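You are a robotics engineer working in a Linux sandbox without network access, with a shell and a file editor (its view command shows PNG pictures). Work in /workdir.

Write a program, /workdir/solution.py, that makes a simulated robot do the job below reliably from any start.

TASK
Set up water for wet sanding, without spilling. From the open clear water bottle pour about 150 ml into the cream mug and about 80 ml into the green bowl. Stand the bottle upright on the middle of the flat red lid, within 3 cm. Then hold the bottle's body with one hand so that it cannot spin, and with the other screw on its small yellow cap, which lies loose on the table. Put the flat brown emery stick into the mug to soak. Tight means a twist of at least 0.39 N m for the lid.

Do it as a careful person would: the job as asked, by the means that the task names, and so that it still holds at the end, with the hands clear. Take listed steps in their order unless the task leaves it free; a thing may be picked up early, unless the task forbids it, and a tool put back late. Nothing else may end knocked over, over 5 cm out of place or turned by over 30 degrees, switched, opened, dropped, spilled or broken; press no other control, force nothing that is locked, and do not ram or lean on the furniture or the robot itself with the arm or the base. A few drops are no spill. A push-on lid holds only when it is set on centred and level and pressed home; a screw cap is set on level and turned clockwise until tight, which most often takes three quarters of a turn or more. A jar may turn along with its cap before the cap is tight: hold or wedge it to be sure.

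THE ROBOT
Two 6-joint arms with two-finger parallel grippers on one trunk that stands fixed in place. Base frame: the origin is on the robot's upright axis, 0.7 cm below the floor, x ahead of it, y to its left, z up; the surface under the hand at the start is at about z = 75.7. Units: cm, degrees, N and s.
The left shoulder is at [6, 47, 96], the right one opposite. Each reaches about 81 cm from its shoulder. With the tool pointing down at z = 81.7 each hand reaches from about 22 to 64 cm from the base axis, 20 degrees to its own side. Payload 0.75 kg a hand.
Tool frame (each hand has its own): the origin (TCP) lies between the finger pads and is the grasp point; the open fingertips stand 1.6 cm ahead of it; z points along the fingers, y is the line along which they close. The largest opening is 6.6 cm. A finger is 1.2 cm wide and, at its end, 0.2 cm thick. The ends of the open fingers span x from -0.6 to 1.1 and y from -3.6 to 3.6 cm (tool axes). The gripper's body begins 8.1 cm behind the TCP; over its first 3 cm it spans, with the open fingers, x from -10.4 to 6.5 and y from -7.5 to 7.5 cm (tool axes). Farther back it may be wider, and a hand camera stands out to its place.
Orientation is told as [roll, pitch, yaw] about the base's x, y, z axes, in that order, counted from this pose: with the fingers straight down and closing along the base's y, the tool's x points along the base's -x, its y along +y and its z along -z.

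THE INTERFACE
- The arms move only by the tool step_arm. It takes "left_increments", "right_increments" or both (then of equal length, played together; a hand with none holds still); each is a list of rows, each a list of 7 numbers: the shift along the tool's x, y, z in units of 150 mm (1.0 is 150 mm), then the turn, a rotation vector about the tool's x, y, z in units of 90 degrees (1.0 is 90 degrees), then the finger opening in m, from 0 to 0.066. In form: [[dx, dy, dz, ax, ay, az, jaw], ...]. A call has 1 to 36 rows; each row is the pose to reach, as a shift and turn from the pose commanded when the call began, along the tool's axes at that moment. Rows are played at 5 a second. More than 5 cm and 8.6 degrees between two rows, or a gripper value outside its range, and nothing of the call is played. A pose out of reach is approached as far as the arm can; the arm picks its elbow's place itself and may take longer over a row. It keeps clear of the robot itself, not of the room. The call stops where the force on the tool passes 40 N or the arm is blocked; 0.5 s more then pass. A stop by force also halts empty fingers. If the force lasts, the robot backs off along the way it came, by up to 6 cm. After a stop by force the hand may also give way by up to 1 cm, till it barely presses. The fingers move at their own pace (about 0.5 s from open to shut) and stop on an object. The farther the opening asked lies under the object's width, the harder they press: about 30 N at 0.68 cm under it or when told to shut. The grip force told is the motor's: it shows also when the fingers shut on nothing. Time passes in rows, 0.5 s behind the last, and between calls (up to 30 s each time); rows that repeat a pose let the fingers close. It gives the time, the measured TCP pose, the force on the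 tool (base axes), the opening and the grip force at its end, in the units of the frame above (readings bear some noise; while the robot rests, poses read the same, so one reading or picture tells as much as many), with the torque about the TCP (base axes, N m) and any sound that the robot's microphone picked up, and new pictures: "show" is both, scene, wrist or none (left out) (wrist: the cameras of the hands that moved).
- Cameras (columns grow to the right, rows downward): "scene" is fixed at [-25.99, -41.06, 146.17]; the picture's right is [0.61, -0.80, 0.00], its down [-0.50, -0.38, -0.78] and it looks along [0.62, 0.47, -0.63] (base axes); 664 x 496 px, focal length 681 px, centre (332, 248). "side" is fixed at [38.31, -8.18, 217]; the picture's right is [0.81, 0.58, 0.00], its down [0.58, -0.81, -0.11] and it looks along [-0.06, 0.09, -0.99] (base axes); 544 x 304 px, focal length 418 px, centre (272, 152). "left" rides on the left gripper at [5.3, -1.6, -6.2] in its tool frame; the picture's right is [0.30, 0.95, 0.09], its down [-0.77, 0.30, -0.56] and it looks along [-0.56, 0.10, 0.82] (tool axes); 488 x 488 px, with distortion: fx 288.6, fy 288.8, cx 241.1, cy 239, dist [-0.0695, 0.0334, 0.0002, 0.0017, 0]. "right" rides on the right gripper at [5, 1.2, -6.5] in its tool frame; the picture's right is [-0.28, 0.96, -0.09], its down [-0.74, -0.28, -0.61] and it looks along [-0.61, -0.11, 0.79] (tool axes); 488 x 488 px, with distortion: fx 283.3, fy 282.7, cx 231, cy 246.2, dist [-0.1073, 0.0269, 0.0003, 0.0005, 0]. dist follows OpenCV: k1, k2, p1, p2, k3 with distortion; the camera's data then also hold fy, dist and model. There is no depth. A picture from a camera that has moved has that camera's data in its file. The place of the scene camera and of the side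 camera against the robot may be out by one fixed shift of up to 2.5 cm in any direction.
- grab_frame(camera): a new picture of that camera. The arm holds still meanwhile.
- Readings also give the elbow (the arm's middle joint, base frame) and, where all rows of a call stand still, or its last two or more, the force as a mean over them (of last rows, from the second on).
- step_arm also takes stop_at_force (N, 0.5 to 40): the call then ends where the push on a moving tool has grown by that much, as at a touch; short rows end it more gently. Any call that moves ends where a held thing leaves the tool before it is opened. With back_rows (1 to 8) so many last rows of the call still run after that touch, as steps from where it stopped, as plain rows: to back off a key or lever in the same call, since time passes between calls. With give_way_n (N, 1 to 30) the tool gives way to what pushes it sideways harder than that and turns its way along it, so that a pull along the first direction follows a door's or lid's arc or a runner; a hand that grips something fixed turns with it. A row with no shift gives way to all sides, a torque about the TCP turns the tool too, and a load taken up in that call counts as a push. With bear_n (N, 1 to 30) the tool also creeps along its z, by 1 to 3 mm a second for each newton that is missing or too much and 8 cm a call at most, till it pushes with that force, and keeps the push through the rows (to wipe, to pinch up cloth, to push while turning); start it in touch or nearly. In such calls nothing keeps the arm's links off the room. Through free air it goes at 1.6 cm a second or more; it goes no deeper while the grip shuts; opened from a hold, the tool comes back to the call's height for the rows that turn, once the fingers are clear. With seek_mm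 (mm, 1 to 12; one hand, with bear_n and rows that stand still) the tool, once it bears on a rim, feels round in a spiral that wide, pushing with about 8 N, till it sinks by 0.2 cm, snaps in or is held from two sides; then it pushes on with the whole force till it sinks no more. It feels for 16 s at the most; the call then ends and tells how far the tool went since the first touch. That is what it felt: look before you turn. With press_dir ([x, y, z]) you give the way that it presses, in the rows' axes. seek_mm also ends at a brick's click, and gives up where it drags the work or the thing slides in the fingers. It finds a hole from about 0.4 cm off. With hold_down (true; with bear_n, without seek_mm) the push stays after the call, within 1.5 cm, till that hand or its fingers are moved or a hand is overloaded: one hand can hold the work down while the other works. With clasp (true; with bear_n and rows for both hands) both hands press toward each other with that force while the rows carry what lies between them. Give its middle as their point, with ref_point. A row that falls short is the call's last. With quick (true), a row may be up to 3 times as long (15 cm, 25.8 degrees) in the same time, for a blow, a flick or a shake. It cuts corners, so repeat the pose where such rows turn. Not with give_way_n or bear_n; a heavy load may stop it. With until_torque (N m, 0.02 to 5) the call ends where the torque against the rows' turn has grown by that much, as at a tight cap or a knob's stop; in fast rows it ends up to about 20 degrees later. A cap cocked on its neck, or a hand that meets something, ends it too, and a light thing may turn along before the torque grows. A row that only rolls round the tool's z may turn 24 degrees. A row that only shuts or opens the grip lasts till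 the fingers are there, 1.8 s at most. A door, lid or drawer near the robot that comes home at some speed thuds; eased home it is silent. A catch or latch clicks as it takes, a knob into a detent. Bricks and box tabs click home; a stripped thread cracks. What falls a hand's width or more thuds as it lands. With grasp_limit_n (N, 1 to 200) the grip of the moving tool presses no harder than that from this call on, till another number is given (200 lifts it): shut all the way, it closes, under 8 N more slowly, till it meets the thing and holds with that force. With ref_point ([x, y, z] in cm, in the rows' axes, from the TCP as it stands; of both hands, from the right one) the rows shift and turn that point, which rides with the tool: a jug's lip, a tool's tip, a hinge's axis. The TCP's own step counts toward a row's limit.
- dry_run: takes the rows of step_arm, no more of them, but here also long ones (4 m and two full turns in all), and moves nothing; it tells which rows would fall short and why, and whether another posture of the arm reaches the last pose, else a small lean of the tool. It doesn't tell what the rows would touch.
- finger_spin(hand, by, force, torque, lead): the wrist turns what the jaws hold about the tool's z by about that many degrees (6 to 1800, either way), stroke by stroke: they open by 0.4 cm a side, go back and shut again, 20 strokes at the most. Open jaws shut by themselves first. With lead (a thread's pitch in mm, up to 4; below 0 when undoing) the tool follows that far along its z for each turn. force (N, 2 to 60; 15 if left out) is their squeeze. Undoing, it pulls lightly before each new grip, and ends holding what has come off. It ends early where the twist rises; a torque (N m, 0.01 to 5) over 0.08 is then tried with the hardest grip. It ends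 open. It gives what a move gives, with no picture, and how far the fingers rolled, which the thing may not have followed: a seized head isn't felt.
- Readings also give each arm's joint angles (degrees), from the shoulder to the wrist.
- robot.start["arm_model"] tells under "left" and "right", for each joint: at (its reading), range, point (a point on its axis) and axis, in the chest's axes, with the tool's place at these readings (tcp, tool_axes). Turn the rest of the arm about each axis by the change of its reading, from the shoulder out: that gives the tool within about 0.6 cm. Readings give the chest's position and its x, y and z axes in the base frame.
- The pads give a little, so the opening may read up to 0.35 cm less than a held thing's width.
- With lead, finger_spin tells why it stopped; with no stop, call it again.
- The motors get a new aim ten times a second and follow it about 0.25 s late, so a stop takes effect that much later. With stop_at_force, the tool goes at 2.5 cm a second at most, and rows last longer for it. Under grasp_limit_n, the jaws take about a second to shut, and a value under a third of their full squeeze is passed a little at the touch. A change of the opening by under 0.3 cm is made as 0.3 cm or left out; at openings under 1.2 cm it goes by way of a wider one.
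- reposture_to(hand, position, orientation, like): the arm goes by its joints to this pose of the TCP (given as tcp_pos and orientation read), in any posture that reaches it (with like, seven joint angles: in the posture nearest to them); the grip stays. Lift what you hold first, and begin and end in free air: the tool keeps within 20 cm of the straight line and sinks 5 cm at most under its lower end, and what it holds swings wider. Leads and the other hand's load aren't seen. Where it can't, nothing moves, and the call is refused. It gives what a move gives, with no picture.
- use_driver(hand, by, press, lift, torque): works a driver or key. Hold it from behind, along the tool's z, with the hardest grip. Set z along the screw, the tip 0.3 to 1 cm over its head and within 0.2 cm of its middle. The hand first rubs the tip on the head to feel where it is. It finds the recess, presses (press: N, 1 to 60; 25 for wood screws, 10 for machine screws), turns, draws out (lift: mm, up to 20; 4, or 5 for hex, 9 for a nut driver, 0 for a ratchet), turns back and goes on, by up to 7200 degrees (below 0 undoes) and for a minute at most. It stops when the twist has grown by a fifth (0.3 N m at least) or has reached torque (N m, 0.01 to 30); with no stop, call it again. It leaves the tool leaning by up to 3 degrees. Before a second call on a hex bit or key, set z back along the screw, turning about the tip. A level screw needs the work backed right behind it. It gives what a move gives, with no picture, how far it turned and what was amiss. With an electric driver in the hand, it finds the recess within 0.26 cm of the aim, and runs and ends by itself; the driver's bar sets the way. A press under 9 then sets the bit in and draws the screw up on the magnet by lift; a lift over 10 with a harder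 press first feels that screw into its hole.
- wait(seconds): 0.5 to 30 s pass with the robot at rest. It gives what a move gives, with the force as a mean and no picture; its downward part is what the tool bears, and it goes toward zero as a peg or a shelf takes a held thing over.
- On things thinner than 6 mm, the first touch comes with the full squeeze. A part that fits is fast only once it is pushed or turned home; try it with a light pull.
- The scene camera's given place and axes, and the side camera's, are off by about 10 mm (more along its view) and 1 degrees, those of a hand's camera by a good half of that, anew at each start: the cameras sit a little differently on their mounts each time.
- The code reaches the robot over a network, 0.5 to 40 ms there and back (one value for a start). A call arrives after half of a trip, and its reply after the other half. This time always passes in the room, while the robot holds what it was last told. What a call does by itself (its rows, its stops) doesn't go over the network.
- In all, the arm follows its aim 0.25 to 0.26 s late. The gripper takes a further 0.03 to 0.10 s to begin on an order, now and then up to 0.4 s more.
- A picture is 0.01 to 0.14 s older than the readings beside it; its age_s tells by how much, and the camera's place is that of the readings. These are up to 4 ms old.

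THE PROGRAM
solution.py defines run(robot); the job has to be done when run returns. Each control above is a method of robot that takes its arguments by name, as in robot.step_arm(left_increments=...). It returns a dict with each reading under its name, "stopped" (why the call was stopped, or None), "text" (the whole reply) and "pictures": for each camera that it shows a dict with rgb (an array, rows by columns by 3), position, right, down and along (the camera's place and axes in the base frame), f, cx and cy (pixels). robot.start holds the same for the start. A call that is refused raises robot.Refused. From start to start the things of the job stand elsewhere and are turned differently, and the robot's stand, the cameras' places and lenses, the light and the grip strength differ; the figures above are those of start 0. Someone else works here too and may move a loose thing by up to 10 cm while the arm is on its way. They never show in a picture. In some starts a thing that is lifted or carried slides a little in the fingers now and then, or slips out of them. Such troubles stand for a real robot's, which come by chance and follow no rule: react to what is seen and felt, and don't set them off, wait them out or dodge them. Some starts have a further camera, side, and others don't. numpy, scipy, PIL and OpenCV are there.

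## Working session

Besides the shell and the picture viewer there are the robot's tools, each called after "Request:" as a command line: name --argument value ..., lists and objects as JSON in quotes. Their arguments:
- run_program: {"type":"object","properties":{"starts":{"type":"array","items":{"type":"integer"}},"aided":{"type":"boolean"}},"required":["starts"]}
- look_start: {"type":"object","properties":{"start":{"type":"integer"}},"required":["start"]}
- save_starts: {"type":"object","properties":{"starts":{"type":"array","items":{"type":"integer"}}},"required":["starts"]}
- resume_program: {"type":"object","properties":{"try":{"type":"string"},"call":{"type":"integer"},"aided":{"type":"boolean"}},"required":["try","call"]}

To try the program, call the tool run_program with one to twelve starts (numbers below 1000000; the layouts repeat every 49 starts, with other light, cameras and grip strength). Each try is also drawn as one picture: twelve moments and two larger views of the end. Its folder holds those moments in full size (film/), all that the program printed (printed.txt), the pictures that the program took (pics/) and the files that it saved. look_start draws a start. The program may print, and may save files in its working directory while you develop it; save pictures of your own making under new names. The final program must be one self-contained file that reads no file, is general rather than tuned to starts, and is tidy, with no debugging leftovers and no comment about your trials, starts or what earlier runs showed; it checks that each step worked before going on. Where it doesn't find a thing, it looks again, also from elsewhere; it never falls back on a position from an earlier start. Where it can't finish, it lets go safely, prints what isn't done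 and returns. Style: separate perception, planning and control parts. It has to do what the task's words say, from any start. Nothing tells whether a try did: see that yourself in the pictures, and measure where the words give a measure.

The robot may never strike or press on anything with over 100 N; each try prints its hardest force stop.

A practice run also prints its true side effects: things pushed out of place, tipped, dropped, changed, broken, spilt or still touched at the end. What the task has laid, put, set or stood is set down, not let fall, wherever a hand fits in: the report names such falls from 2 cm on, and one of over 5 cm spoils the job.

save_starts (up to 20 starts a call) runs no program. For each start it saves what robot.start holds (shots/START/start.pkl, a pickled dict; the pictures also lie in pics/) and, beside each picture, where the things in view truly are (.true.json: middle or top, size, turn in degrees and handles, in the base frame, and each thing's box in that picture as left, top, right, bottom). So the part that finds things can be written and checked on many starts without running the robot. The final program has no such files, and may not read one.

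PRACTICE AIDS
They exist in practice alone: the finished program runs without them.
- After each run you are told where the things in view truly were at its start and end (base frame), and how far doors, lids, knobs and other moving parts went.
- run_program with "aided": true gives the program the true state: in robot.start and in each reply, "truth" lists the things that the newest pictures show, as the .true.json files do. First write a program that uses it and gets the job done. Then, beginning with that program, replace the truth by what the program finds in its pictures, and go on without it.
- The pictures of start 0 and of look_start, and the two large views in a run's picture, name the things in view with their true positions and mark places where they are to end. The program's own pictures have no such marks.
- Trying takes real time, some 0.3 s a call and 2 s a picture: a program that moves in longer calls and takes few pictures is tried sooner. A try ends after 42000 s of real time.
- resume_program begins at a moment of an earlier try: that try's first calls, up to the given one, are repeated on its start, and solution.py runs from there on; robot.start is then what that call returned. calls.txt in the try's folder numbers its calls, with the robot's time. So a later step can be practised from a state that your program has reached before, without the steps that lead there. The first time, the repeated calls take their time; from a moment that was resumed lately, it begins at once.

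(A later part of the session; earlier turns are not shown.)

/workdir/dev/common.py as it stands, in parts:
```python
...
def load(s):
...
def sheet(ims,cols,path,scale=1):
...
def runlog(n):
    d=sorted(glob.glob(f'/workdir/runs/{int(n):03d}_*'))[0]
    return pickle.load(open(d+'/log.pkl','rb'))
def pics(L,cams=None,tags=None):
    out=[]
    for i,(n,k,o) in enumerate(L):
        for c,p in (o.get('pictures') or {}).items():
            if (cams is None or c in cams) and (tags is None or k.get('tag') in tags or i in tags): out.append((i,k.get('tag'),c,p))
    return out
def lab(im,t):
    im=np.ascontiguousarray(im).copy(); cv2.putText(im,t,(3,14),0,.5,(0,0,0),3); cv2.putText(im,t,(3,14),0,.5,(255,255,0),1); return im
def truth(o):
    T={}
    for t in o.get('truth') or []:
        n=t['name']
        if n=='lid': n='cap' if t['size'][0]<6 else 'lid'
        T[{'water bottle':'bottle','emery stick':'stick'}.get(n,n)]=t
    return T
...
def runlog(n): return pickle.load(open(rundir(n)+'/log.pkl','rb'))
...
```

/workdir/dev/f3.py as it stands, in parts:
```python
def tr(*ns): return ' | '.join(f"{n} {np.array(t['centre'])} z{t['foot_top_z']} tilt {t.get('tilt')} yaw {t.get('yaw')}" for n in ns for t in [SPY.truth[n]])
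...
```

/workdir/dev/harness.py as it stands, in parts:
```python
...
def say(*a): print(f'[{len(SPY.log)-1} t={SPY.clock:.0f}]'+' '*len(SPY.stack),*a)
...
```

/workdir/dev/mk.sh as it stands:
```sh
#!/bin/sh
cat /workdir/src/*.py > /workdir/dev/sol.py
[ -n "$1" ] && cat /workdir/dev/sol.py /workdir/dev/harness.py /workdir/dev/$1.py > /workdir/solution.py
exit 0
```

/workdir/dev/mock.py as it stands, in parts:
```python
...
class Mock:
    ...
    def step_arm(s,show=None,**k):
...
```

```bash
cd /workdir/runs; for s in 1 16; do echo == $s; awk '/take\(cap, .\) ->/{f=1} f' 015_start$s/printed.txt | grep -v "travel(\|set_jaw\|^ *\.$" | sed 's/ t=[0-9]*//; s/  */ /g; s/lid \[.*\(cap \[\)/\1/; s/; stick[^;]*//; s/-> None//; s/q=\[[^]]*\] //g' | cut -c1-190; done
```

```text
== 1
[67] take(cap, .) -> (left,Plan(1.0 left #30 [66. 29. 64. 2. 69. 5.])) 
[71] glance(left, bottle, True) -> True cap [ 0.9 10.7 -27. ] ; bottle [ 0.8 0.1 -0.1] le7sc8si6; slack [0.09 0. 0.01 0.11 0.18 0.05] 
[71] grip [ 0.12 -0.13 -0.13 -0.09 0.41 0. ] rel [-0.99 1.39 24.81] [-0.9 1.3 24.6] 8.50093641727119 cap [ 27.3 -4.1 102.1] z[101.1, 103.1] tilt 9 yaw 135.0
[72] l line([ 28.9 -4.8 101.3])  err=[-0.22 -0.03 0.08] [ 0.1 0.2 -0.4] F=[-9.6, 19.1, -5.7] jaw=3.09 14.6 
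[73] glance(left, bottle, False) -> True cap [ 0.1 12.2 -25.1] ; bottle [0.7 0.1 0. ] le7; slack [ 0.03 0.02 -0.04 -0.14 -0.03 0.09] 
[73] grip [-0.06 -0.12 0.01 -0.31 0.62 0. ] rel [-0.15 0.04 22.79] [ 0. -0.2 22.8] 1.8487832360221692 cap [ 28.2 -5.6 100. ] z[99.3, 100.8] tilt 3 yaw 133.0
[74] l line([ 28.8 -4.9 101.3])  err=[0.16 0. 0.12] [-0.2 0. 0. ] F=[-7.6, 17.5, -4.0] jaw=3.09 14.6 
[75] l line([ 28.9 -4.9 100.5])  err=[ 0.04 -0.02 0.01] [-0.3 0. 0. ] F=[-8.3, 21.7, -8.2] jaw=3.09 14.1 
[76] l line([28.9 -4.9 99.9])  err=[-0.02 -0.06 0.1 ] [-0.1 0.1 0.1] F=[4.4, -9.8, 10.8] jaw=3.09 14.0 
[77] rel [-0.03 -0.11 21.28] [ 0.1 -0.3 21.3] cap [28.3 -5.7 98.5] z[97.8, 99.2] tilt 1 yaw 136.0 | bottle [28.2 -5.4 87.1] z[76.5, 97.8] tilt 0 yaw -158.0
[78] l line([28.9 -4.9 99.5])  err=[-0.13 -0.03 0.38] [-0.4 0.1 0.1] F=[9.8, -21.9, 6.7] jaw=3.09 14.5 
[79] rel [-0.13 -0.05 21.18] [ 0. -0.3 21.3] cap [28.2 -5.6 98.5] z[97.8, 99.1] tilt 1 yaw 136.0 | bottle [28.2 -5.3 87.2] z[76.5, 97.8] tilt 0 yaw -158.0
[80] l line([28.9 -4.9 99.1])  err=[-0.06 -0.23 0.76] [-1.1 -0.5 -0. ] F=[-0.5, -1.2, 9.7] jaw=3.09 14.2 
[81] rel [-0.04 -0.27 21.16] [ 0. -0.3 21.2] cap [28.3 -5.8 98.5] z[97.7, 99.2] tilt 1 yaw 136.0 | bottle [28.3 -5.5 87.2] z[76.5, 97.9] tilt 1 yaw -158.0
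[82] l line([28.9 -4.9 98.7])  err=[ 0.02 -0.36 1.12] [-1.4 -0.9 -0.4] F=[2.9, -9.2, 15.5] jaw=3.09 14.0 
[83] rel [ 0.06 -0.42 21.13] [ 0.2 -0.6 21.2] cap [28.4 -6. 98.4] z[97.7, 99.2] tilt 2 yaw 136.0 | bottle [28.2 -5.4 87.1] z[76.5, 97.8] tilt 0 yaw -158.0
[83] let_go(left, Plan(1.0 left #30 [66. 29. 64. 2. 69. 5.]))
[84] TEXT step_arm ['heard: thud']
[85] l line([ 28.8 -5.2 101.8])  err=[ 0.14 -0.03 -0.41] [0.5 0. 0.1] F=[0.6, 0.4, -8.0] jaw=4.61 0.1 
[86] l line([ 28. -3.5 104.2])  err=[-0.03 0.06 0.05] [0.1 0.2 0.2] F=[8.8, -20.3, 5.2] jaw=4.61 0.1 
[87] [ 0.2 -0.6 21.2] cap [28.4 -6. 98.4] z[97.7, 99.2] tilt 2 yaw 136.0 | bottle [28.2 -5.4 87.1] z[76.5, 97.8] tilt 0 yaw -158.0
[87] Plan(0.3 right #29 [ 62. 24. 70. -1. 87. -52.])
[87] Plan(0.6 left #23 [ 46. 51. 80. 91. 74. -131.])
[90] cap [ 0.5 0.7 -0.6] ; slack [0. 0. 0. 0. 0. 0.]
[91] l line([28.9 -5.3 93.5])  err=[0.08 0.02 0.09] [ 0. -0.3 -0.1] F=[-10.6, 14.3, 3.4] jaw=6.59 0.1 
[92] l line([28.9 -5.3 93.5])  err=[ 0.07 0.03 -0.15] [ 0. -0. 0.2] F=[-0.6, 1.2, 4.8] jaw=6.59 0.0 
[93] l line([28.9 -5.3 93.5])  err=[ 0.01 0.05 -0.12] [0. 0.2 0. ] F=[0.5, -0.4, -7.7] jaw=6.59 0.1 
[94] l line([28.9 -5.3 93.5])  err=[ 0.01 0.05 -0.12] [0. 0.2 0. ] F=[4.3, -4.7, -8.0] jaw=6.59 0.1 
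[95] l line([28.9 -5.3 85.5])  err=[ 0.05 -0.1 0.25] [-0.1 -0.1 -0.4] F=[-9.5, 12.9, 6.0] jaw=6.59 0.1 
[96] l line([28.9 -5.3 85.5])  err=[-0.05 0.04 -0.13] [0.1 0.1 0.1] F=[4.9, -3.3, 2.8] jaw=6.59 0.1 
[98] cap [28.4 -6. 98.4] z[97.7, 99.2] tilt 2 yaw 136.0 | bottle [28.2 -5.4 87.1] z[76.5, 97.8] tilt 0 yaw -158.0
[98] Plan(0.6 right #24 [62. 24. 71. -1. 87. -2.])
[101] cap [ 0.5 0.7 -0.6] ; slack [0. 0. 0. 0. 0. 0.]
[102] r line([ 28.9 -5.3 101.1])  err=[-0. -0.02 -0.06] [-0.1 -0.1 -0. ] F=[-8.6, -18.5, -7.9] jaw=4.61 0.1 
[103] cap [ 0.5 0.7 -0.6] ; slack [0. 0. 0. 0. 0. 0.]
[104] r line([ 28.9 -5.3 101.1])  err=[0.02 0.02 0.02] [-0.1 -0.1 -0. ] F=[-7.0, -16.0, -6.1] jaw=4.61 0.0 
[105] r line([28.9 -5.3 99.1])  err=[-0.08 0.1 0.22] [0.4 0. 0.1] F=[0.6, 2.5, 5.5] jaw=4.61 0.0 
[106] r line([28.9 -5.3 99.1])  err=[ 0.05 -0.12 -0.13] [-0.4 -0. -0. ] F=[-3.6, -7.6, -1.4] jaw=4.61 0.0 
[107] r line([28.9 -5.3 99.1])  err=[-0.01 -0.01 -0.05] [ 0. 0.1 -0.2] F=[-0.1, 1.6, -5.9] jaw=4.61 0.1 
[108] cap [28.4 -6. 98.4] z[97.7, 99.2] tilt 2 yaw 136.0 | bottle [28.2 -5.4 87.1] z[76.5, 97.8] tilt 0 yaw -158.0
[110] STOP the twist at the wrist rose to the torque asked for
[110] TEXT finger_spin ['fingers rolled: 32.0', 'strokes: 2']
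[110] F=[6.0, 12.5, 5.4] jaw=3.98 0.0 F=[-3.2, 2.9, 4.1] jaw=5.43 20.4
[112] cap [28.4 -6. 98.4] z[97.7, 99.2] tilt 2 yaw 136.0 | bottle [28.2 -5.4 87.1] z[76.5, 97.8] tilt 0 yaw -158.0
[113] STOP the grip shut on nothing
[113] TEXT finger_spin ['fingers rolled: 38.0', 'strokes: 1']
[113] F=[4.0, 8.2, 3.8] jaw=0.0 22.8 F=[-1.5, 1.7, 0.1] jaw=5.4 21.0
[115] cap [28.4 -6. 98.4] z[97.7, 99.2] tilt 2 yaw 136.0 | bottle [28.2 -5.4 87.1] z[76.5, 97.8] tilt 0 yaw -158.0
[116] STOP the jaws are shut, and hold nothing
[116] TEXT finger_spin ['fingers rolled: 0.0', 'strokes: 0']
[116] F=[4.0, 9.0, 4.4] jaw=0.0 22.4 F=[-3.3, 1.1, 0.5] jaw=5.4 20.4
[118] cap [28.4 -6. 98.4] z[97.7, 99.2] tilt 2 yaw 136.0 | bottle [28.2 -5.4 87.1] z[76.5, 97.8] tilt 0 yaw -158.0
REAL 310 CPU 11 SIM 249.8
== 16
[69] take(cap, .) -> (left,Plan(0.1 left #8 [ 45. 15. 88. -140. -57. -72.])) 
[73] glance(left, bottle, True) -> False cap [ 2.5 8.5 -27. ] ; bottle [-0.1 0.3 0.3] sc7si6; slack [ 0.03 0.02 -0.05 -0.05 0.05 -0.04] 
[73] grip [-0.09 -0.01 -0.38 0.15 0.01 -0. ] rel [-0.83 1.38 25.19] [-0.9 1.5 24.9] 9.14871106189572 cap [ 32. 4.4 103.7] z[102.8, 104.6] tilt 9 yaw 51.0
[74] l line([ 32.7 4. 103. ])  err=[ 0.03 -0.05 0.11] [-0.4 -0.1 0.1] F=[-8.2, 11.4, -2.1] jaw=3.04 15.3 
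[75] glance(left, bottle, False) -> False cap [ 1.5 10. -24.6] ; bottle [-0.1 0.3 0.2] ; slack [-0. 0.03 -0.05 -0.06 -0.06 -0.08] 
[75] grip [-0.1 -0.01 -0.34 0.36 0.25 0. ] rel [-0. -0.02 22.75] [ 0. 0. 22.5] 2.267044453849623 cap [ 32.9 2.9 101.2] z[100.4, 101.9] tilt 2 yaw 66.0
[76] l line([ 32.9 4. 102.9])  err=[-0.08 -0.02 0.09] [-0.1 0. 0.1] F=[-13.2, 11.8, -5.3] jaw=3.04 15.1 
[77] l line([ 32.9 4. 102.1])  err=[ 0.06 0.01 -0.04] [-0.1 0. -0.3] F=[-13.1, 12.1, -5.1] jaw=3.04 15.4 
[78] l line([ 32.9 4. 101.5])  err=[ 0.1 -0. 0.14] [-0.1 -0.3 0.1] F=[2.7, -1.7, 7.1] jaw=3.04 15.3 
[79] rel [ 0.13 -0.05 21.31] [ 0. 0. 21.1] cap [32.9 2.9 99.7] z[99.0, 100.4] tilt 1 yaw 50.0 | bottle [32.9 2.9 88.6] z[77.9, 99.2] tilt 0 yaw 53.0
[80] l line([ 32.9 4. 101.1])  err=[ 0.07 -0.08 0.21] [-0.2 -0.4 0.2] F=[2.4, -1.5, 6.1] jaw=3.04 15.1 
[81] rel [ 0.08 -0.08 21.02] [ 0. 0. 20.8] cap [32.9 2.9 99.4] z[98.7, 100.1] tilt 1 yaw 50.0 | bottle [32.9 2.9 88.6] z[77.9, 99.2] tilt 0 yaw 53.0
[82] l line([ 32.9 4. 100.7])  err=[ 0.03 -0.13 0.43] [-0.8 -0.2 0.3] F=[3.8, -3.2, 8.3] jaw=3.04 15.1 
[83] rel [ 0.04 -0.16 20.84] [ 0. -0.1 20.7] cap [32.9 2.8 99.2] z[98.6, 99.9] tilt 0 yaw 50.0 | bottle [32.9 2.9 88.6] z[77.9, 99.2] tilt 0 yaw 53.0
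[84] l line([ 32.9 4. 100.3])  err=[ 0.17 -0.09 0.65] [-1.2 -0.1 0.9] F=[-0.2, 0.7, 9.9] jaw=3.04 16.1 
[85] rel [ 0.18 -0.14 20.66] [ 0. 0. 20.7] cap [33. 2.8 99.2] z[98.6, 99.9] tilt 0 yaw 50.0 | bottle [33. 2.8 88.6] z[77.9, 99.2] tilt 0 yaw 54.0
[85] let_go(left, Plan(0.1 left #8 [ 45. 15. 88. -140. -57. -72.]))
[87] l line([ 33.1 4. 103. ])  err=[ 0.01 0.2 -0.5 ] [0.6 0.2 0.1] F=[-0.1, -0.3, -9.1] jaw=4.64 0.1 
[88] l line([ 32.2 5.5 105.3])  err=[ 0.16 -0.11 0.22] [-0.2 -0.2 0.2] F=[13.6, -12.5, 2.2] jaw=4.64 0.1 
[89] [ 0. 0. 20.7] cap [33. 2.9 99.2] z[98.6, 99.9] tilt 0 yaw 50.0 | bottle [33. 2.9 88.6] z[77.9, 99.2] tilt 0 yaw 54.0
[89] Plan(2.8 left #0 [ 57. 33. 51. 4. 96. -126.])
[90] Plan(0.3 right #8 [ 54. 36. 111. -38. -49. 19.])
[93] cap [-0.3 -0.2 -0.1] ri5; slack [-0.08 -0. -0.02 0. -0.08 0. ]
[94] r line([32.7 2.7 95.1])  err=[ 0.11 -0.14 -0.17] [-0.4 -0.4 -0.1] F=[-7.6, -13.7, 4.0] jaw=6.6 0.1 
[95] r line([32.7 2.7 95.1])  err=[ 0.22 0.01 -0.09] [-0.1 0.4 -0.3] F=[-6.4, -10.4, 2.8] jaw=6.6 0.1 
[96] r line([32.7 2.7 95.1])  err=[0.13 0.04 0.07] [0.2 0. 0. ] F=[8.5, 11.6, -6.2] jaw=6.6 0.1 
[97] r line([32.7 2.7 95.1])  err=[0.04 0.05 0.01] [ 0.1 -0.1 0.1] F=[9.8, 10.8, -5.9] jaw=6.6 0.1 
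[98] r line([32.7 2.7 87.1])  err=[-0.14 0.01 -0.03] [-0.2 0.1 0.2] F=[-6.4, -10.9, 7.6] jaw=6.6 0.1 
[100] cap [32.9 2.9 99.2] z[98.6, 99.9] tilt 0 yaw 50.0 | bottle [32.9 2.9 88.6] z[77.9, 99.2] tilt 0 yaw 53.0
[100] Plan(3.5 left #8 [ 57. 35. 48. 4. 97. -45.])
[103] cap [-0.1 0.5 0.1] le8; slack [ 0.01 -0.01 0.08 0.02 0.02 -0. ]
[104] l line([ 32.8 3.4 102.7])  err=[-0.12 -0.08 0.07] [-0.1 -0. -0.1] F=[-15.5, 22.0, -10.7] jaw=4.64 0.1 
[105] cap [-0.1 0.5 0.3] le8; slack [ 0. -0. 0.08 0.01 0.01 -0. ]
[106] l line([ 32.8 3.5 102.9])  err=[-0. -0. 0.11] [ 0. -0. 0.] F=[2.2, -5.2, -3.7] jaw=4.64 0.0 
[107] l line([ 32.8 3.4 100.9])  err=[0.03 0.01 0.15] [-0.2 -0.2 -0.1] F=[2.1, -3.8, 7.9] jaw=4.64 0.0 
[108] l line([ 32.8 3.4 100.9])  err=[0.02 0.03 0.04] [ 0.1 -0. -0.1] F=[-15.0, 22.3, -8.9] jaw=4.64 0.0 
[109] cap [32.9 2.9 99.2] z[98.6, 99.9] tilt 0 yaw 50.0 | bottle [32.9 2.9 88.6] z[77.9, 99.2] tilt 0 yaw 53.0
[111] TEXT finger_spin ['fingers rolled: 120.0', 'strokes: 5']
[111] F=[5.3, -7.9, 3.3] jaw=4.76 0.0 F=[-6.6, -7.8, 6.2] jaw=5.68 23.8
[113] cap [32.8 3.2 99.1] z[98.4, 99.8] tilt 1 yaw -68.0 | bottle [32.7 3.1 88.6] z[77.9, 99.3] tilt 1 yaw 54.0
[114] STOP the force on the tool changed by as much as was asked; the commanded pose is now the measured one
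[114] TEXT finger_spin ['fingers rolled: 40.0', 'strokes: 1']
[114] F=[-9.8, 15.8, -11.9] jaw=6.56 0.0 F=[-1.5, 0.5, 0.2] jaw=5.68 23.4
[116] cap [32.7 3.2 99.1] z[98.4, 99.7] tilt 1 yaw -108.0 | bottle [32.7 3.1 88.6] z[77.9, 99.3] tilt 1 yaw 54.0
[117] STOP the jaws are shut, and hold nothing
[117] TEXT finger_spin ['fingers rolled: 0.0', 'strokes: 0']
[117] F=[-1.2, 1.5, 0.8] jaw=0.0 16.0 F=[-0.6, -1.2, 0.2] jaw=5.68 23.4
[119] cap [32.7 3.2 99.1] z[98.4, 99.7] tilt 1 yaw -108.0 | bottle [32.7 3.1 88.6] z[77.9, 99.3] tilt 1 yaw 54.0
REAL 338 CPU 10 SIM 276.8
```

```bash
cd /workdir/dev; python3 - <<'EOF'
from common import *
ims=[]
for r,ks in (('15_1',(69,73,77,87)),('15_16',(71,75,85,93)),('15_10',(68,70,80,84))):
    L=runlog(r)
    for i,t,c,p in pics(L,['left','right']):
        if i in ks or (r=='15_10' and i in(66,67)): ims.append(lab(p['rgb'][40:400,60:420],f'{r} {i} {c}'))
sheet(ims,4,'../tmp/a.png',1)
EOF
awk '/take\(cap, .\) ->/{f=1} f' ../runs/015_start10/printed.txt | grep "rel " | cut -c1-110; grep "grasp(.*cap" ../runs/015*/printed.txt
```

```text
[65 t=138] grip [-0.11 -0.03  0.12 -0.18  0.32  0.  ] rel [-1.1   0.79 25.45] [-1.3  1.  24.8] 9.4674117927446
[67 t=141] grip [-0.08 -0.03  0.05 -0.38  0.23  0.  ] rel [-0.05  0.14 22.54] [-0.1  0.3 22.2] 2.2271654601917
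[74 t=150] rel [-0.05 -0.08 21.19] [-0.1  0.  21. ] cap [44.  20.8 99.9] z[99.3, 100.6] tilt 1 yaw 60.0 | bott
[76 t=152] rel [-0.05 -0.17 20.8 ] [ 0.1  0.  20.7] cap [44.  20.8 99.6] z[98.9, 100.2] tilt 0 yaw 60.0 | bott
[78 t=154] rel [ 0.01 -0.21 20.77] [ 0.1 -0.1 20.7] cap [44.  20.7 99.6] z[98.9, 100.2] tilt 1 yaw 60.0 | bott
[80 t=156] rel [-0.01 -0.3  20.79] [ 0.1 -0.1 20.7] cap [44.  20.6 99.6] z[98.9, 100.3] tilt 1 yaw 60.0 | bott
../runs/015_start1/printed.txt:[66 t=147]    grasp(left, cap) -> None grip [-0.33  0.    2.19] 
../runs/015_start10/printed.txt:[60 t=131]    grasp(left, cap) -> None grip [0.28 0.   2.04] 
../runs/015_start16/printed.txt:[68 t=142]    grasp(left, cap) -> None grip [0.65 0.   1.84] 
```

View /workdir/tmp/a.png

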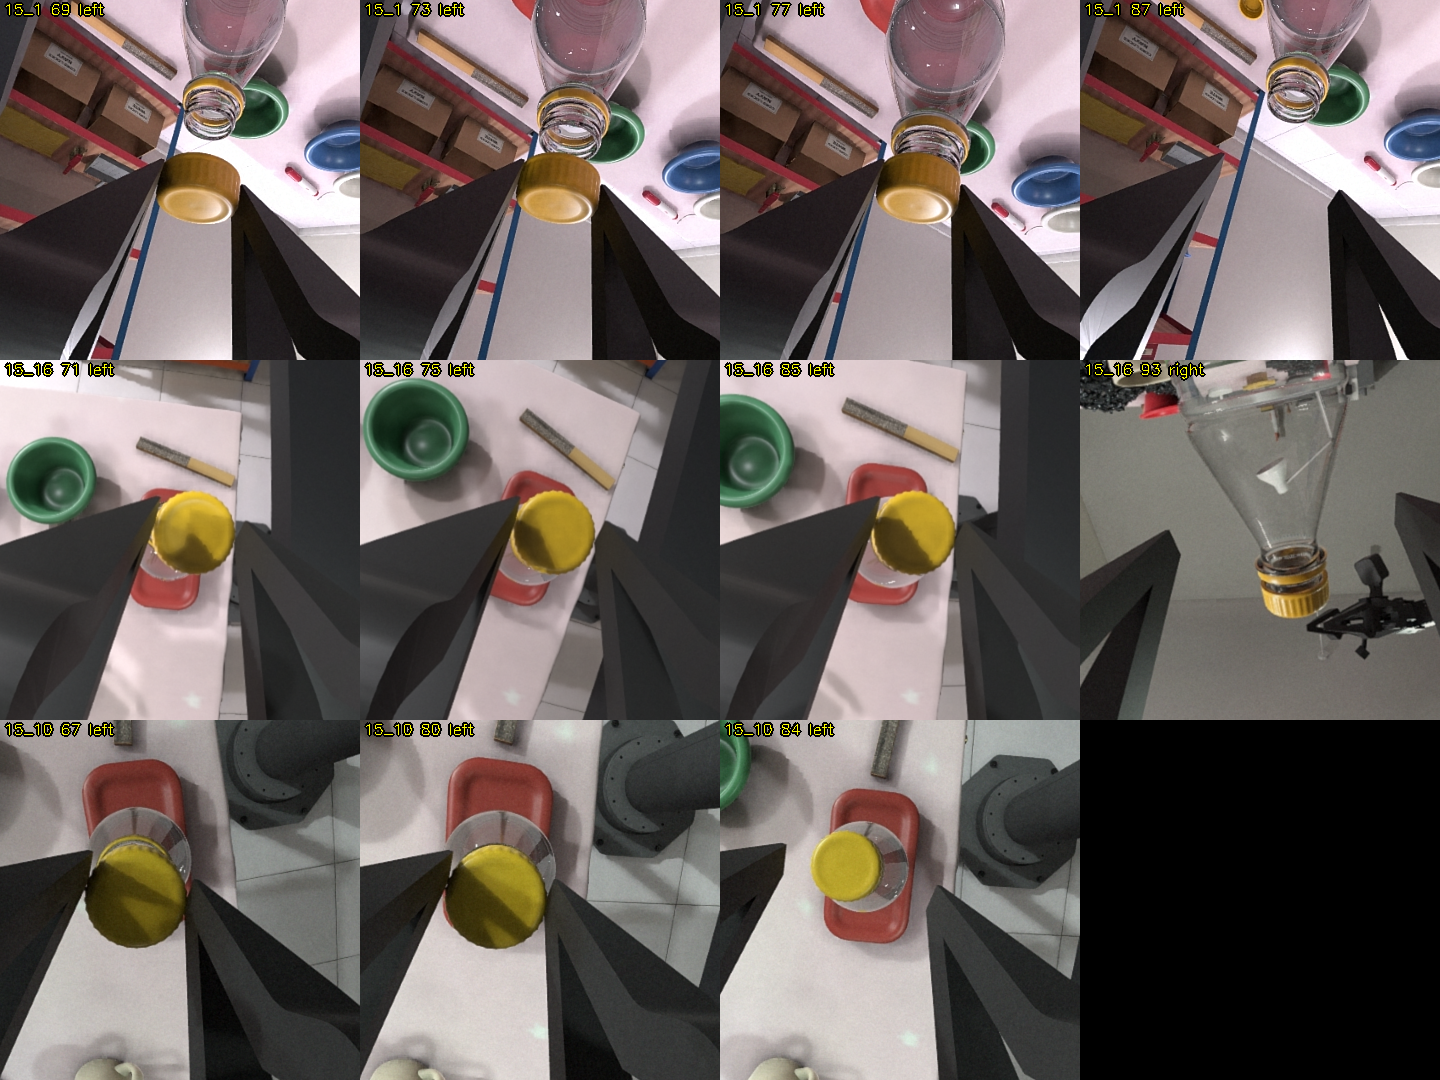

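```bash
cd /workdir/dev; python3 - <<'EOF'
from common import *
for r,h in (('15_1','right'),('15_16','left')):
    L=runlog(r)
    for i,(n,k,o) in enumerate(L):
        if n=='finger_spin' or (i+1<len(L) and L[i+1][0]=='finger_spin' and n=='step_arm'):
            print(i,n,k.get('by'),o['clock'],o[h+'_tcp_pos'],o[h+'_orientation'],o[h+'_joint angles'],o[h+'_torque'],round(k['real']))
print(L[114][2]['text'][:300]); print([k for k in L[114][2] if not k.startswith(('left','right'))])
print({(tr[n].get('tilt'),n) for s in range(60) for tr in [load(s)[1]] for n in tr}, load(0)[1]['cap'])
print(load(0)[0]['arm_model']['left']['range'])
EOF
```

```text
109 step_arm None 208.6 [28.75, -5.76, 99.13] [-1.2, 0.9, 63.6] [61.6, 23.7, 0.0, 70.1, -1.2, 87.1, -2.0] [-0.39, 0.27, -0.02] 1
110 finger_spin 120 229.1 [28.67, -5.63, 99.21] [-0.4, -0.5, 9.2] [61.5, 23.1, 0.0, 70.9, -0.6, 86.0, 52.4] [-0.39, 0.21, -0.05] 29
113 finger_spin 720 247.8 [28.07, -5.14, 99.19] [0.4, 0.3, -66.3] [62.2, 23.1, 0.0, 71.0, 0.0, 85.4, 128.5] [-0.39, 0.2, 0.02] 25
116 finger_spin 360 249.8 [28.07, -5.14, 99.19] [0.4, 0.3, -66.3] [62.2, 23.1, 0.0, 71.0, 0.0, 85.4, 128.5] [-0.4, 0.23, -0.02] 3
110 step_arm None 204.5 [32.75, 3.6, 101.28] [-3.4, -2.4, -102.7] [56.8, 33.3, 0.0, 50.2, 4.1, 97.3, -45.6] [-0.24, -0.33, 0.01] 1
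111 finger_spin 120 239.5 [32.69, 3.54, 101.13] [0.7, -3.8, -170.4] [57.0, 33.4, 0.0, 50.3, 3.7, 97.1, -113.0] [0.28, 0.15, 0.01] 49
114 finger_spin 720 271.7 [32.69, 3.89, 107.22] [3.9, -0.1, 126.6] [56.7, 36.1, 0.0, 33.6, 4.2, 110.1, -175.3] [-0.27, -0.17, 0.02] 41
117 finger_spin 360 276.8 [32.65, 3.94, 107.6] [3.9, 0.2, 126.6] [56.7, 36.1, 0.0, 32.9, 4.2, 110.6, -175.2] [0.28, 0.17, -0.06] 6
clock: 271.7
left_tcp_pos: [32.69, 3.89, 107.22]
left_orientation: [3.9, -0.1, 126.6]
left_wrist_force: [-9.8, 15.8, -11.9]
left_torque: [-0.27, -0.17, 0.02]
left_opening: 6.56
left_finger_force: 0.0
left_joint angles: [56.7, 36.1, 0.0, 33.6, 4.2, 110.1, -175.3]
left_elbow: [18.31, 28.18, 116.72]
ri
['stopped', 'text', 'clock', 'chest position', 'chest axes', 'fingers rolled', 'strokes', 'truth', 'pictures']
{(0, 'lid'), (0, 'bowl'), (0, 'cap'), (0, 'bottle'), (0, 'mug'), (0, 'stick')} {'name': 'lid', 'centre': [28.0, 0.2, 76.4], 'size': [3.2, 3.2, 1.3], 'yaw': 97.0, 'tilt': 0, 'foot_top_z': [75.7, 77.0], 'box': [179, 61, 208, 93]}
[[-175.0, 175.0], [-104.0, 70.0], [0.0, 0.0], [2.0, 178.0], [-175.0, 175.0], [-105.0, 126.0], [-175.0, 175.0]]
```

```bash
cd /workdir/dev; cat > f4.py <<'EOF'

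def tr(*ns): return ' | '.join(f"{n} {np.array(t['centre'][:2])} z{t['foot_top_z']} tilt {t.get('tilt')} yaw {t.get('yaw')}" for n in ns for t in [SPY.truth[n]])
def main(robot):
    def roll(angles,jaw,show=None,**k):
        if show: k['show']='wrist'
        o=robot.step_arm(left_increments=[[0,0,0,0,0,a/90,jaw/100] for a in angles],**k)
        if show: say(o['left_tcp_pos'],o['left_joint angles'][6],o['left_torque'][2],o['left_opening'],o['left_finger_force'],tr('cap','bottle'))
        return o
    q=lambda o:-o['left_joint angles'][6]
    for k in range(12):
        o=roll([0]*4,0,grasp_limit_n=15); q0=q(o)
        o=roll(np.linspace(0,60,7)[1:],0,1,until_torque=.15)
        roll([0]*2,3.9); roll(np.linspace(0,q0-q(o),5)[1:],3.9)
        if o['stopped']: break
    for g,t in ((20,.3),(30,.45),(30,.6),(45,.8),(200,1.2),(200,2)):
        o=roll([0]*4,0,grasp_limit_n=g); q0=q(o); say(g,t,q0)
        o=roll(np.linspace(0,50,26)[1:],0,1,until_torque=t)
        o=roll([0]*2,3.9,1); roll(np.linspace(0,q0-q(o),5)[1:],3.9)
EOF
sh mk.sh f4
```

```text
(no output)
```

Request:
resume_program --try "015_start16" --call 109 --aided true

```text
start 16: the program ran to its end; ended at 284 s after 44 calls; force stops 0; side effects: water bottle is still touched; picture: runs/016_start16/film.png
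truly, at the start (base frame, cm): water bottle middle [48.7, 6.6, 86.3], turned 28.0 degrees; mug middle [47.7, 18.6, 80.4], turned -103.0 degrees; bowl middle [49.5, -7.0, 77.9], turned 68.0 degrees; lid middle [33.0, 1.4, 77.5], turned 86.0 degrees; emery stick middle [31.0, -12.4, 76.1], turned -20.0 degrees; lid middle [34.6, 12.6, 76.3], turned 72.0 degrees; springless cord lock middle [56.5, 30.5, 76.2], turned 62.0 degrees; cord lock button middle [57.9, 16.5, 76.2], slid to -0.0 (shut 0.0, open 0.4); blocked cord lock middle [58.9, 26.0, 76.2], turned -141.0 degrees; cord lock middle [58.8, 17.2, 76.2], turned 38.0 degrees; cord lock button middle [59.4, 24.0, 76.2], slid to -0.0 (shut 0.0, open 0.4); blocked cord lock middle [59.5, 20.5, 76.2], turned 147.0 degrees; cord lock middle [60.3, 23.4, 76.2], turned -126.0 degrees; cord lock button middle [62.3, 19.6, 76.2], slid to -0.0 (shut 0.0, open 0.4); cord lock middle [62.8, 28.6, 76.2], turned -26.0 degrees; cord lock middle [63.4, 19.6, 76.2], turned -91.0 degrees
truly, at the end (base frame, cm): water bottle middle [32.5, 2.8, 88.6], turned 56.0 degrees; mug middle [47.7, 18.6, 80.4], turned -103.0 degrees; bowl middle [49.5, -7.0, 77.9], turned 68.0 degrees; lid middle [33.0, 1.5, 77.5], turned 86.0 degrees; emery stick middle [31.0, -12.4, 76.1], turned -20.0 degrees; lid middle [32.3, 2.4, 99.0], turned 142.0 degrees; cord lock button middle [57.9, 16.5, 76.2], slid to -0.0 (shut 0.0, open 0.4); cord lock middle [58.8, 17.2, 76.2], turned 38.0 degrees; blocked cord lock middle [59.5, 20.5, 76.2], turned 147.0 degrees; cord lock button middle [60.2, 21.5, 76.2], slid to -0.0 (shut 0.0, open 0.4); cord lock button middle [62.3, 19.6, 76.2], slid to -0.0 (shut 0.0, open 0.4); cord lock button middle [59.4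, 24.0, 76.2], slid to -0.0 (shut 0.0, open 0.4); bowl middle [66.6, -5.6, 77.9], turned 87.0 degrees; cord lock middle [60.3, 23.4, 76.2], turned -126.0 degrees; blocked cord lock middle [58.9, 26.0, 76.2], turned -141.0 degrees; cord lock middle [63.4, 19.6, 76.2], turned -91.0 degrees
truly, parts that move: cord lock button slides from 0 (shut) to 4 (open) mm: -0 at the start, -0 to -0 on the way, -0 at the end
.0 | bottle [32.6  3. ] z[77.9, 99.4] tilt 2 yaw 54.0
[35 t=262] [32.87, 4.0, 100.51] -96.2 0.04 3.96 0.0 cap [32.6  3.1] z[98.3, 99.6] tilt 1 yaw 140.0 | bottle [32.7  3. ] z[77.9, 99.3] tilt 1 yaw 53.0
[37 t=265] 200 1.2 46.6
[38 t=272] STOP stopped in row 25 (left hand): the held thing left the tool; the commanded pose is now the measured one
[38 t=272] [33.54, 4.28, 100.61] -95.9 -0.04 0.0 23.3 cap [32.   2.9] z[98.2, 99.7] tilt 2 yaw 142.0 | bottle [32.3  3. ] z[77.8, 99.4] tilt 2 yaw 55.0
[39 t=273] [33.55, 4.27, 100.61] -95.9 -0.03 3.9 0.0 cap [32.   2.9] z[98.2, 99.7] tilt 2 yaw 142.0 | bottle [32.3  3. ] z[77.8, 99.4] tilt 2 yaw 55.0
[41 t=276] 200 2 46.3
[42 t=281] [33.52, 4.36, 100.81] -96.2 0.01 0.0 25.6 cap [32.3  2.4] z[98.3, 99.7] tilt 2 yaw 142.0 | bottle [32.5  2.8] z[77.9, 99.4] tilt 2 yaw 56.0
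[43 t=282] [33.58, 4.28, 100.67] -96.2 0.0 3.9 0.0 cap [32.3  2.4] z[98.3, 99.7] tilt 2 yaw 142.0 | bottle [32.5  2.8] z[77.9, 99.4] tilt 2 yaw 56.0
REAL 135 CPU 1 SIM 283.8
                                                                                                                                                                                                                                                                                                                                                                                                                                                                                                                                                                                                                                                                                                                                                                                                                                                                                                                                                                                                                                                                                                                                                                                                                                                                                                                                                                                                                                                                                                                                                            .
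```

```bash
cd /workdir/runs; cut -c1-190 016*/printed.txt | head -50
```

```text
[2 t=208] [32.88, 3.51, 101.23] -104.7 0.04 3.08 12.8 cap [32.7  3.1] z[98.5, 99.8] tilt 0 yaw -9.0 | bottle [32.7  3. ] z[77.9, 99.2] tilt 0 yaw 54.0
[6 t=215] [32.87, 3.49, 101.07] -105.8 0.06 3.08 12.0 cap [32.8  3.1] z[98.4, 99.7] tilt 0 yaw -68.0 | bottle [32.8  3. ] z[77.9, 99.2] tilt 0 yaw 54.0
[10 t=221] [32.8, 3.53, 100.79] -106.5 0.06 3.08 12.4 cap [32.7  3.1] z[98.4, 99.7] tilt 0 yaw -128.0 | bottle [32.7  3.1] z[77.9, 99.2] tilt 0 yaw 54.0
[14 t=227] [32.84, 3.56, 100.73] -107.4 0.05 3.06 12.7 cap [32.7  3.2] z[98.3, 99.6] tilt 0 yaw 173.0 | bottle [32.7  3.1] z[77.9, 99.2] tilt 0 yaw 54.0
[18 t=232] STOP stopped in row 4 (left hand): the torque grew by the amount asked; the commanded pose is now the measured one
[18 t=232] [32.7, 3.64, 100.74] -65.1 -0.37 3.12 14.0 cap [32.7  3. ] z[98.3, 99.6] tilt 0 yaw 159.0 | bottle [32.7  3. ] z[77.9, 99.2] tilt 0 yaw 55.0
[21 t=236] 20 0.3 46.4
[22 t=237] STOP stopped in row 3 (left hand): the torque grew by the amount asked; the commanded pose is now the measured one
[22 t=237] [32.78, 3.68, 100.73] -48.0 -0.26 3.04 19.2 cap [32.8  3. ] z[98.3, 99.6] tilt 0 yaw 157.0 | bottle [32.7  3. ] z[77.9, 99.2] tilt 0 yaw 55.0
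[23 t=238] [32.8, 3.64, 100.73] -47.7 -0.02 3.96 0.1 cap [32.8  3. ] z[98.3, 99.6] tilt 0 yaw 157.0 | bottle [32.7  3. ] z[77.9, 99.2] tilt 0 yaw 55.0
[25 t=241] 30 0.45 46.2
[26 t=242] STOP stopped in row 4 (left hand): the torque grew by the amount asked; the commanded pose is now the measured one
[26 t=242] [32.79, 3.72, 100.72] -49.8 -0.08 3.0 32.9 cap [32.8  3. ] z[98.3, 99.6] tilt 0 yaw 153.0 | bottle [32.8  3. ] z[77.9, 99.2] tilt 0 yaw 55.0
[27 t=244] [32.79, 3.7, 100.72] -49.7 0.01 3.92 0.1 cap [32.8  3. ] z[98.3, 99.6] tilt 0 yaw 153.0 | bottle [32.8  3. ] z[77.9, 99.2] tilt 0 yaw 55.0
[29 t=246] 30 0.6 46.2
[30 t=249] STOP stopped in row 6 (left hand): the torque grew by the amount asked; the commanded pose is now the measured one
[30 t=249] [32.91, 3.91, 100.53] -52.7 0.06 3.0 32.9 cap [32.9  3.2] z[98.3, 99.6] tilt 1 yaw 149.0 | bottle [32.8  3. ] z[77.9, 99.3] tilt 1 yaw 55.0
[31 t=250] [32.92, 3.89, 100.53] -52.7 -0.01 3.92 0.0 cap [32.9  3.2] z[98.3, 99.6] tilt 1 yaw 149.0 | bottle [32.8  3. ] z[77.9, 99.3] tilt 1 yaw 55.0
[33 t=253] 45 0.8 46.4
[34 t=261] [33.44, 4.23, 100.49] -95.1 0.16 2.36 33.0 cap [32.4  3.2] z[98.3, 99.7] tilt 2 yaw 140.0 | bottle [32.6  3. ] z[77.9, 99.4] tilt 2 yaw 54.0
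[35 t=262] [32.87, 4.0, 100.51] -96.2 0.04 3.96 0.0 cap [32.6  3.1] z[98.3, 99.6] tilt 1 yaw 140.0 | bottle [32.7  3. ] z[77.9, 99.3] tilt 1 yaw 53.0
[37 t=265] 200 1.2 46.6
[38 t=272] STOP stopped in row 25 (left hand): the held thing left the tool; the commanded pose is now the measured one
[38 t=272] [33.54, 4.28, 100.61] -95.9 -0.04 0.0 23.3 cap [32.   2.9] z[98.2, 99.7] tilt 2 yaw 142.0 | bottle [32.3  3. ] z[77.8, 99.4] tilt 2 yaw 55.0
[39 t=273] [33.55, 4.27, 100.61] -95.9 -0.03 3.9 0.0 cap [32.   2.9] z[98.2, 99.7] tilt 2 yaw 142.0 | bottle [32.3  3. ] z[77.8, 99.4] tilt 2 yaw 55.0
[41 t=276] 200 2 46.3
[42 t=281] [33.52, 4.36, 100.81] -96.2 0.01 0.0 25.6 cap [32.3  2.4] z[98.3, 99.7] tilt 2 yaw 142.0 | bottle [32.5  2.8] z[77.9, 99.4] tilt 2 yaw 56.0
[43 t=282] [33.58, 4.28, 100.67] -96.2 0.0 3.9 0.0 cap [32.3  2.4] z[98.3, 99.7] tilt 2 yaw 142.0 | bottle [32.5  2.8] z[77.9, 99.4] tilt 2 yaw 56.0
REAL 135 CPU 1 SIM 283.8
                                                                                                                                                                                              
```

```bash
cd /workdir/dev; python3 - <<'EOF'
from common import *
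ims=[]
L=runlog('10_0')
print([(i,c) for i,t,c,p in pics(L)])
for i,t,c,p in pics(L,['left','right']): ims.append(lab(p['rgb'],f'10 {i} {c}'))
ims=ims[-8:]
for r in ('15_1','15_10'):
    L=runlog(r); P=[x for x in pics(L,['left','right']) if 'glance' in (x[1] or '')]
    for i,t,c,p in (P[0],P[2]): ims.append(lab(p['rgb'],f'{r} {i} {c}'))
sheet(ims,4,'../tmp/a.png',.8)
EOF
```

```text
[(2, 'left'), (4, 'right'), (8, 'left'), (10, 'left'), (13, 'left'), (15, 'left'), (17, 'left'), (19, 'left')]
```

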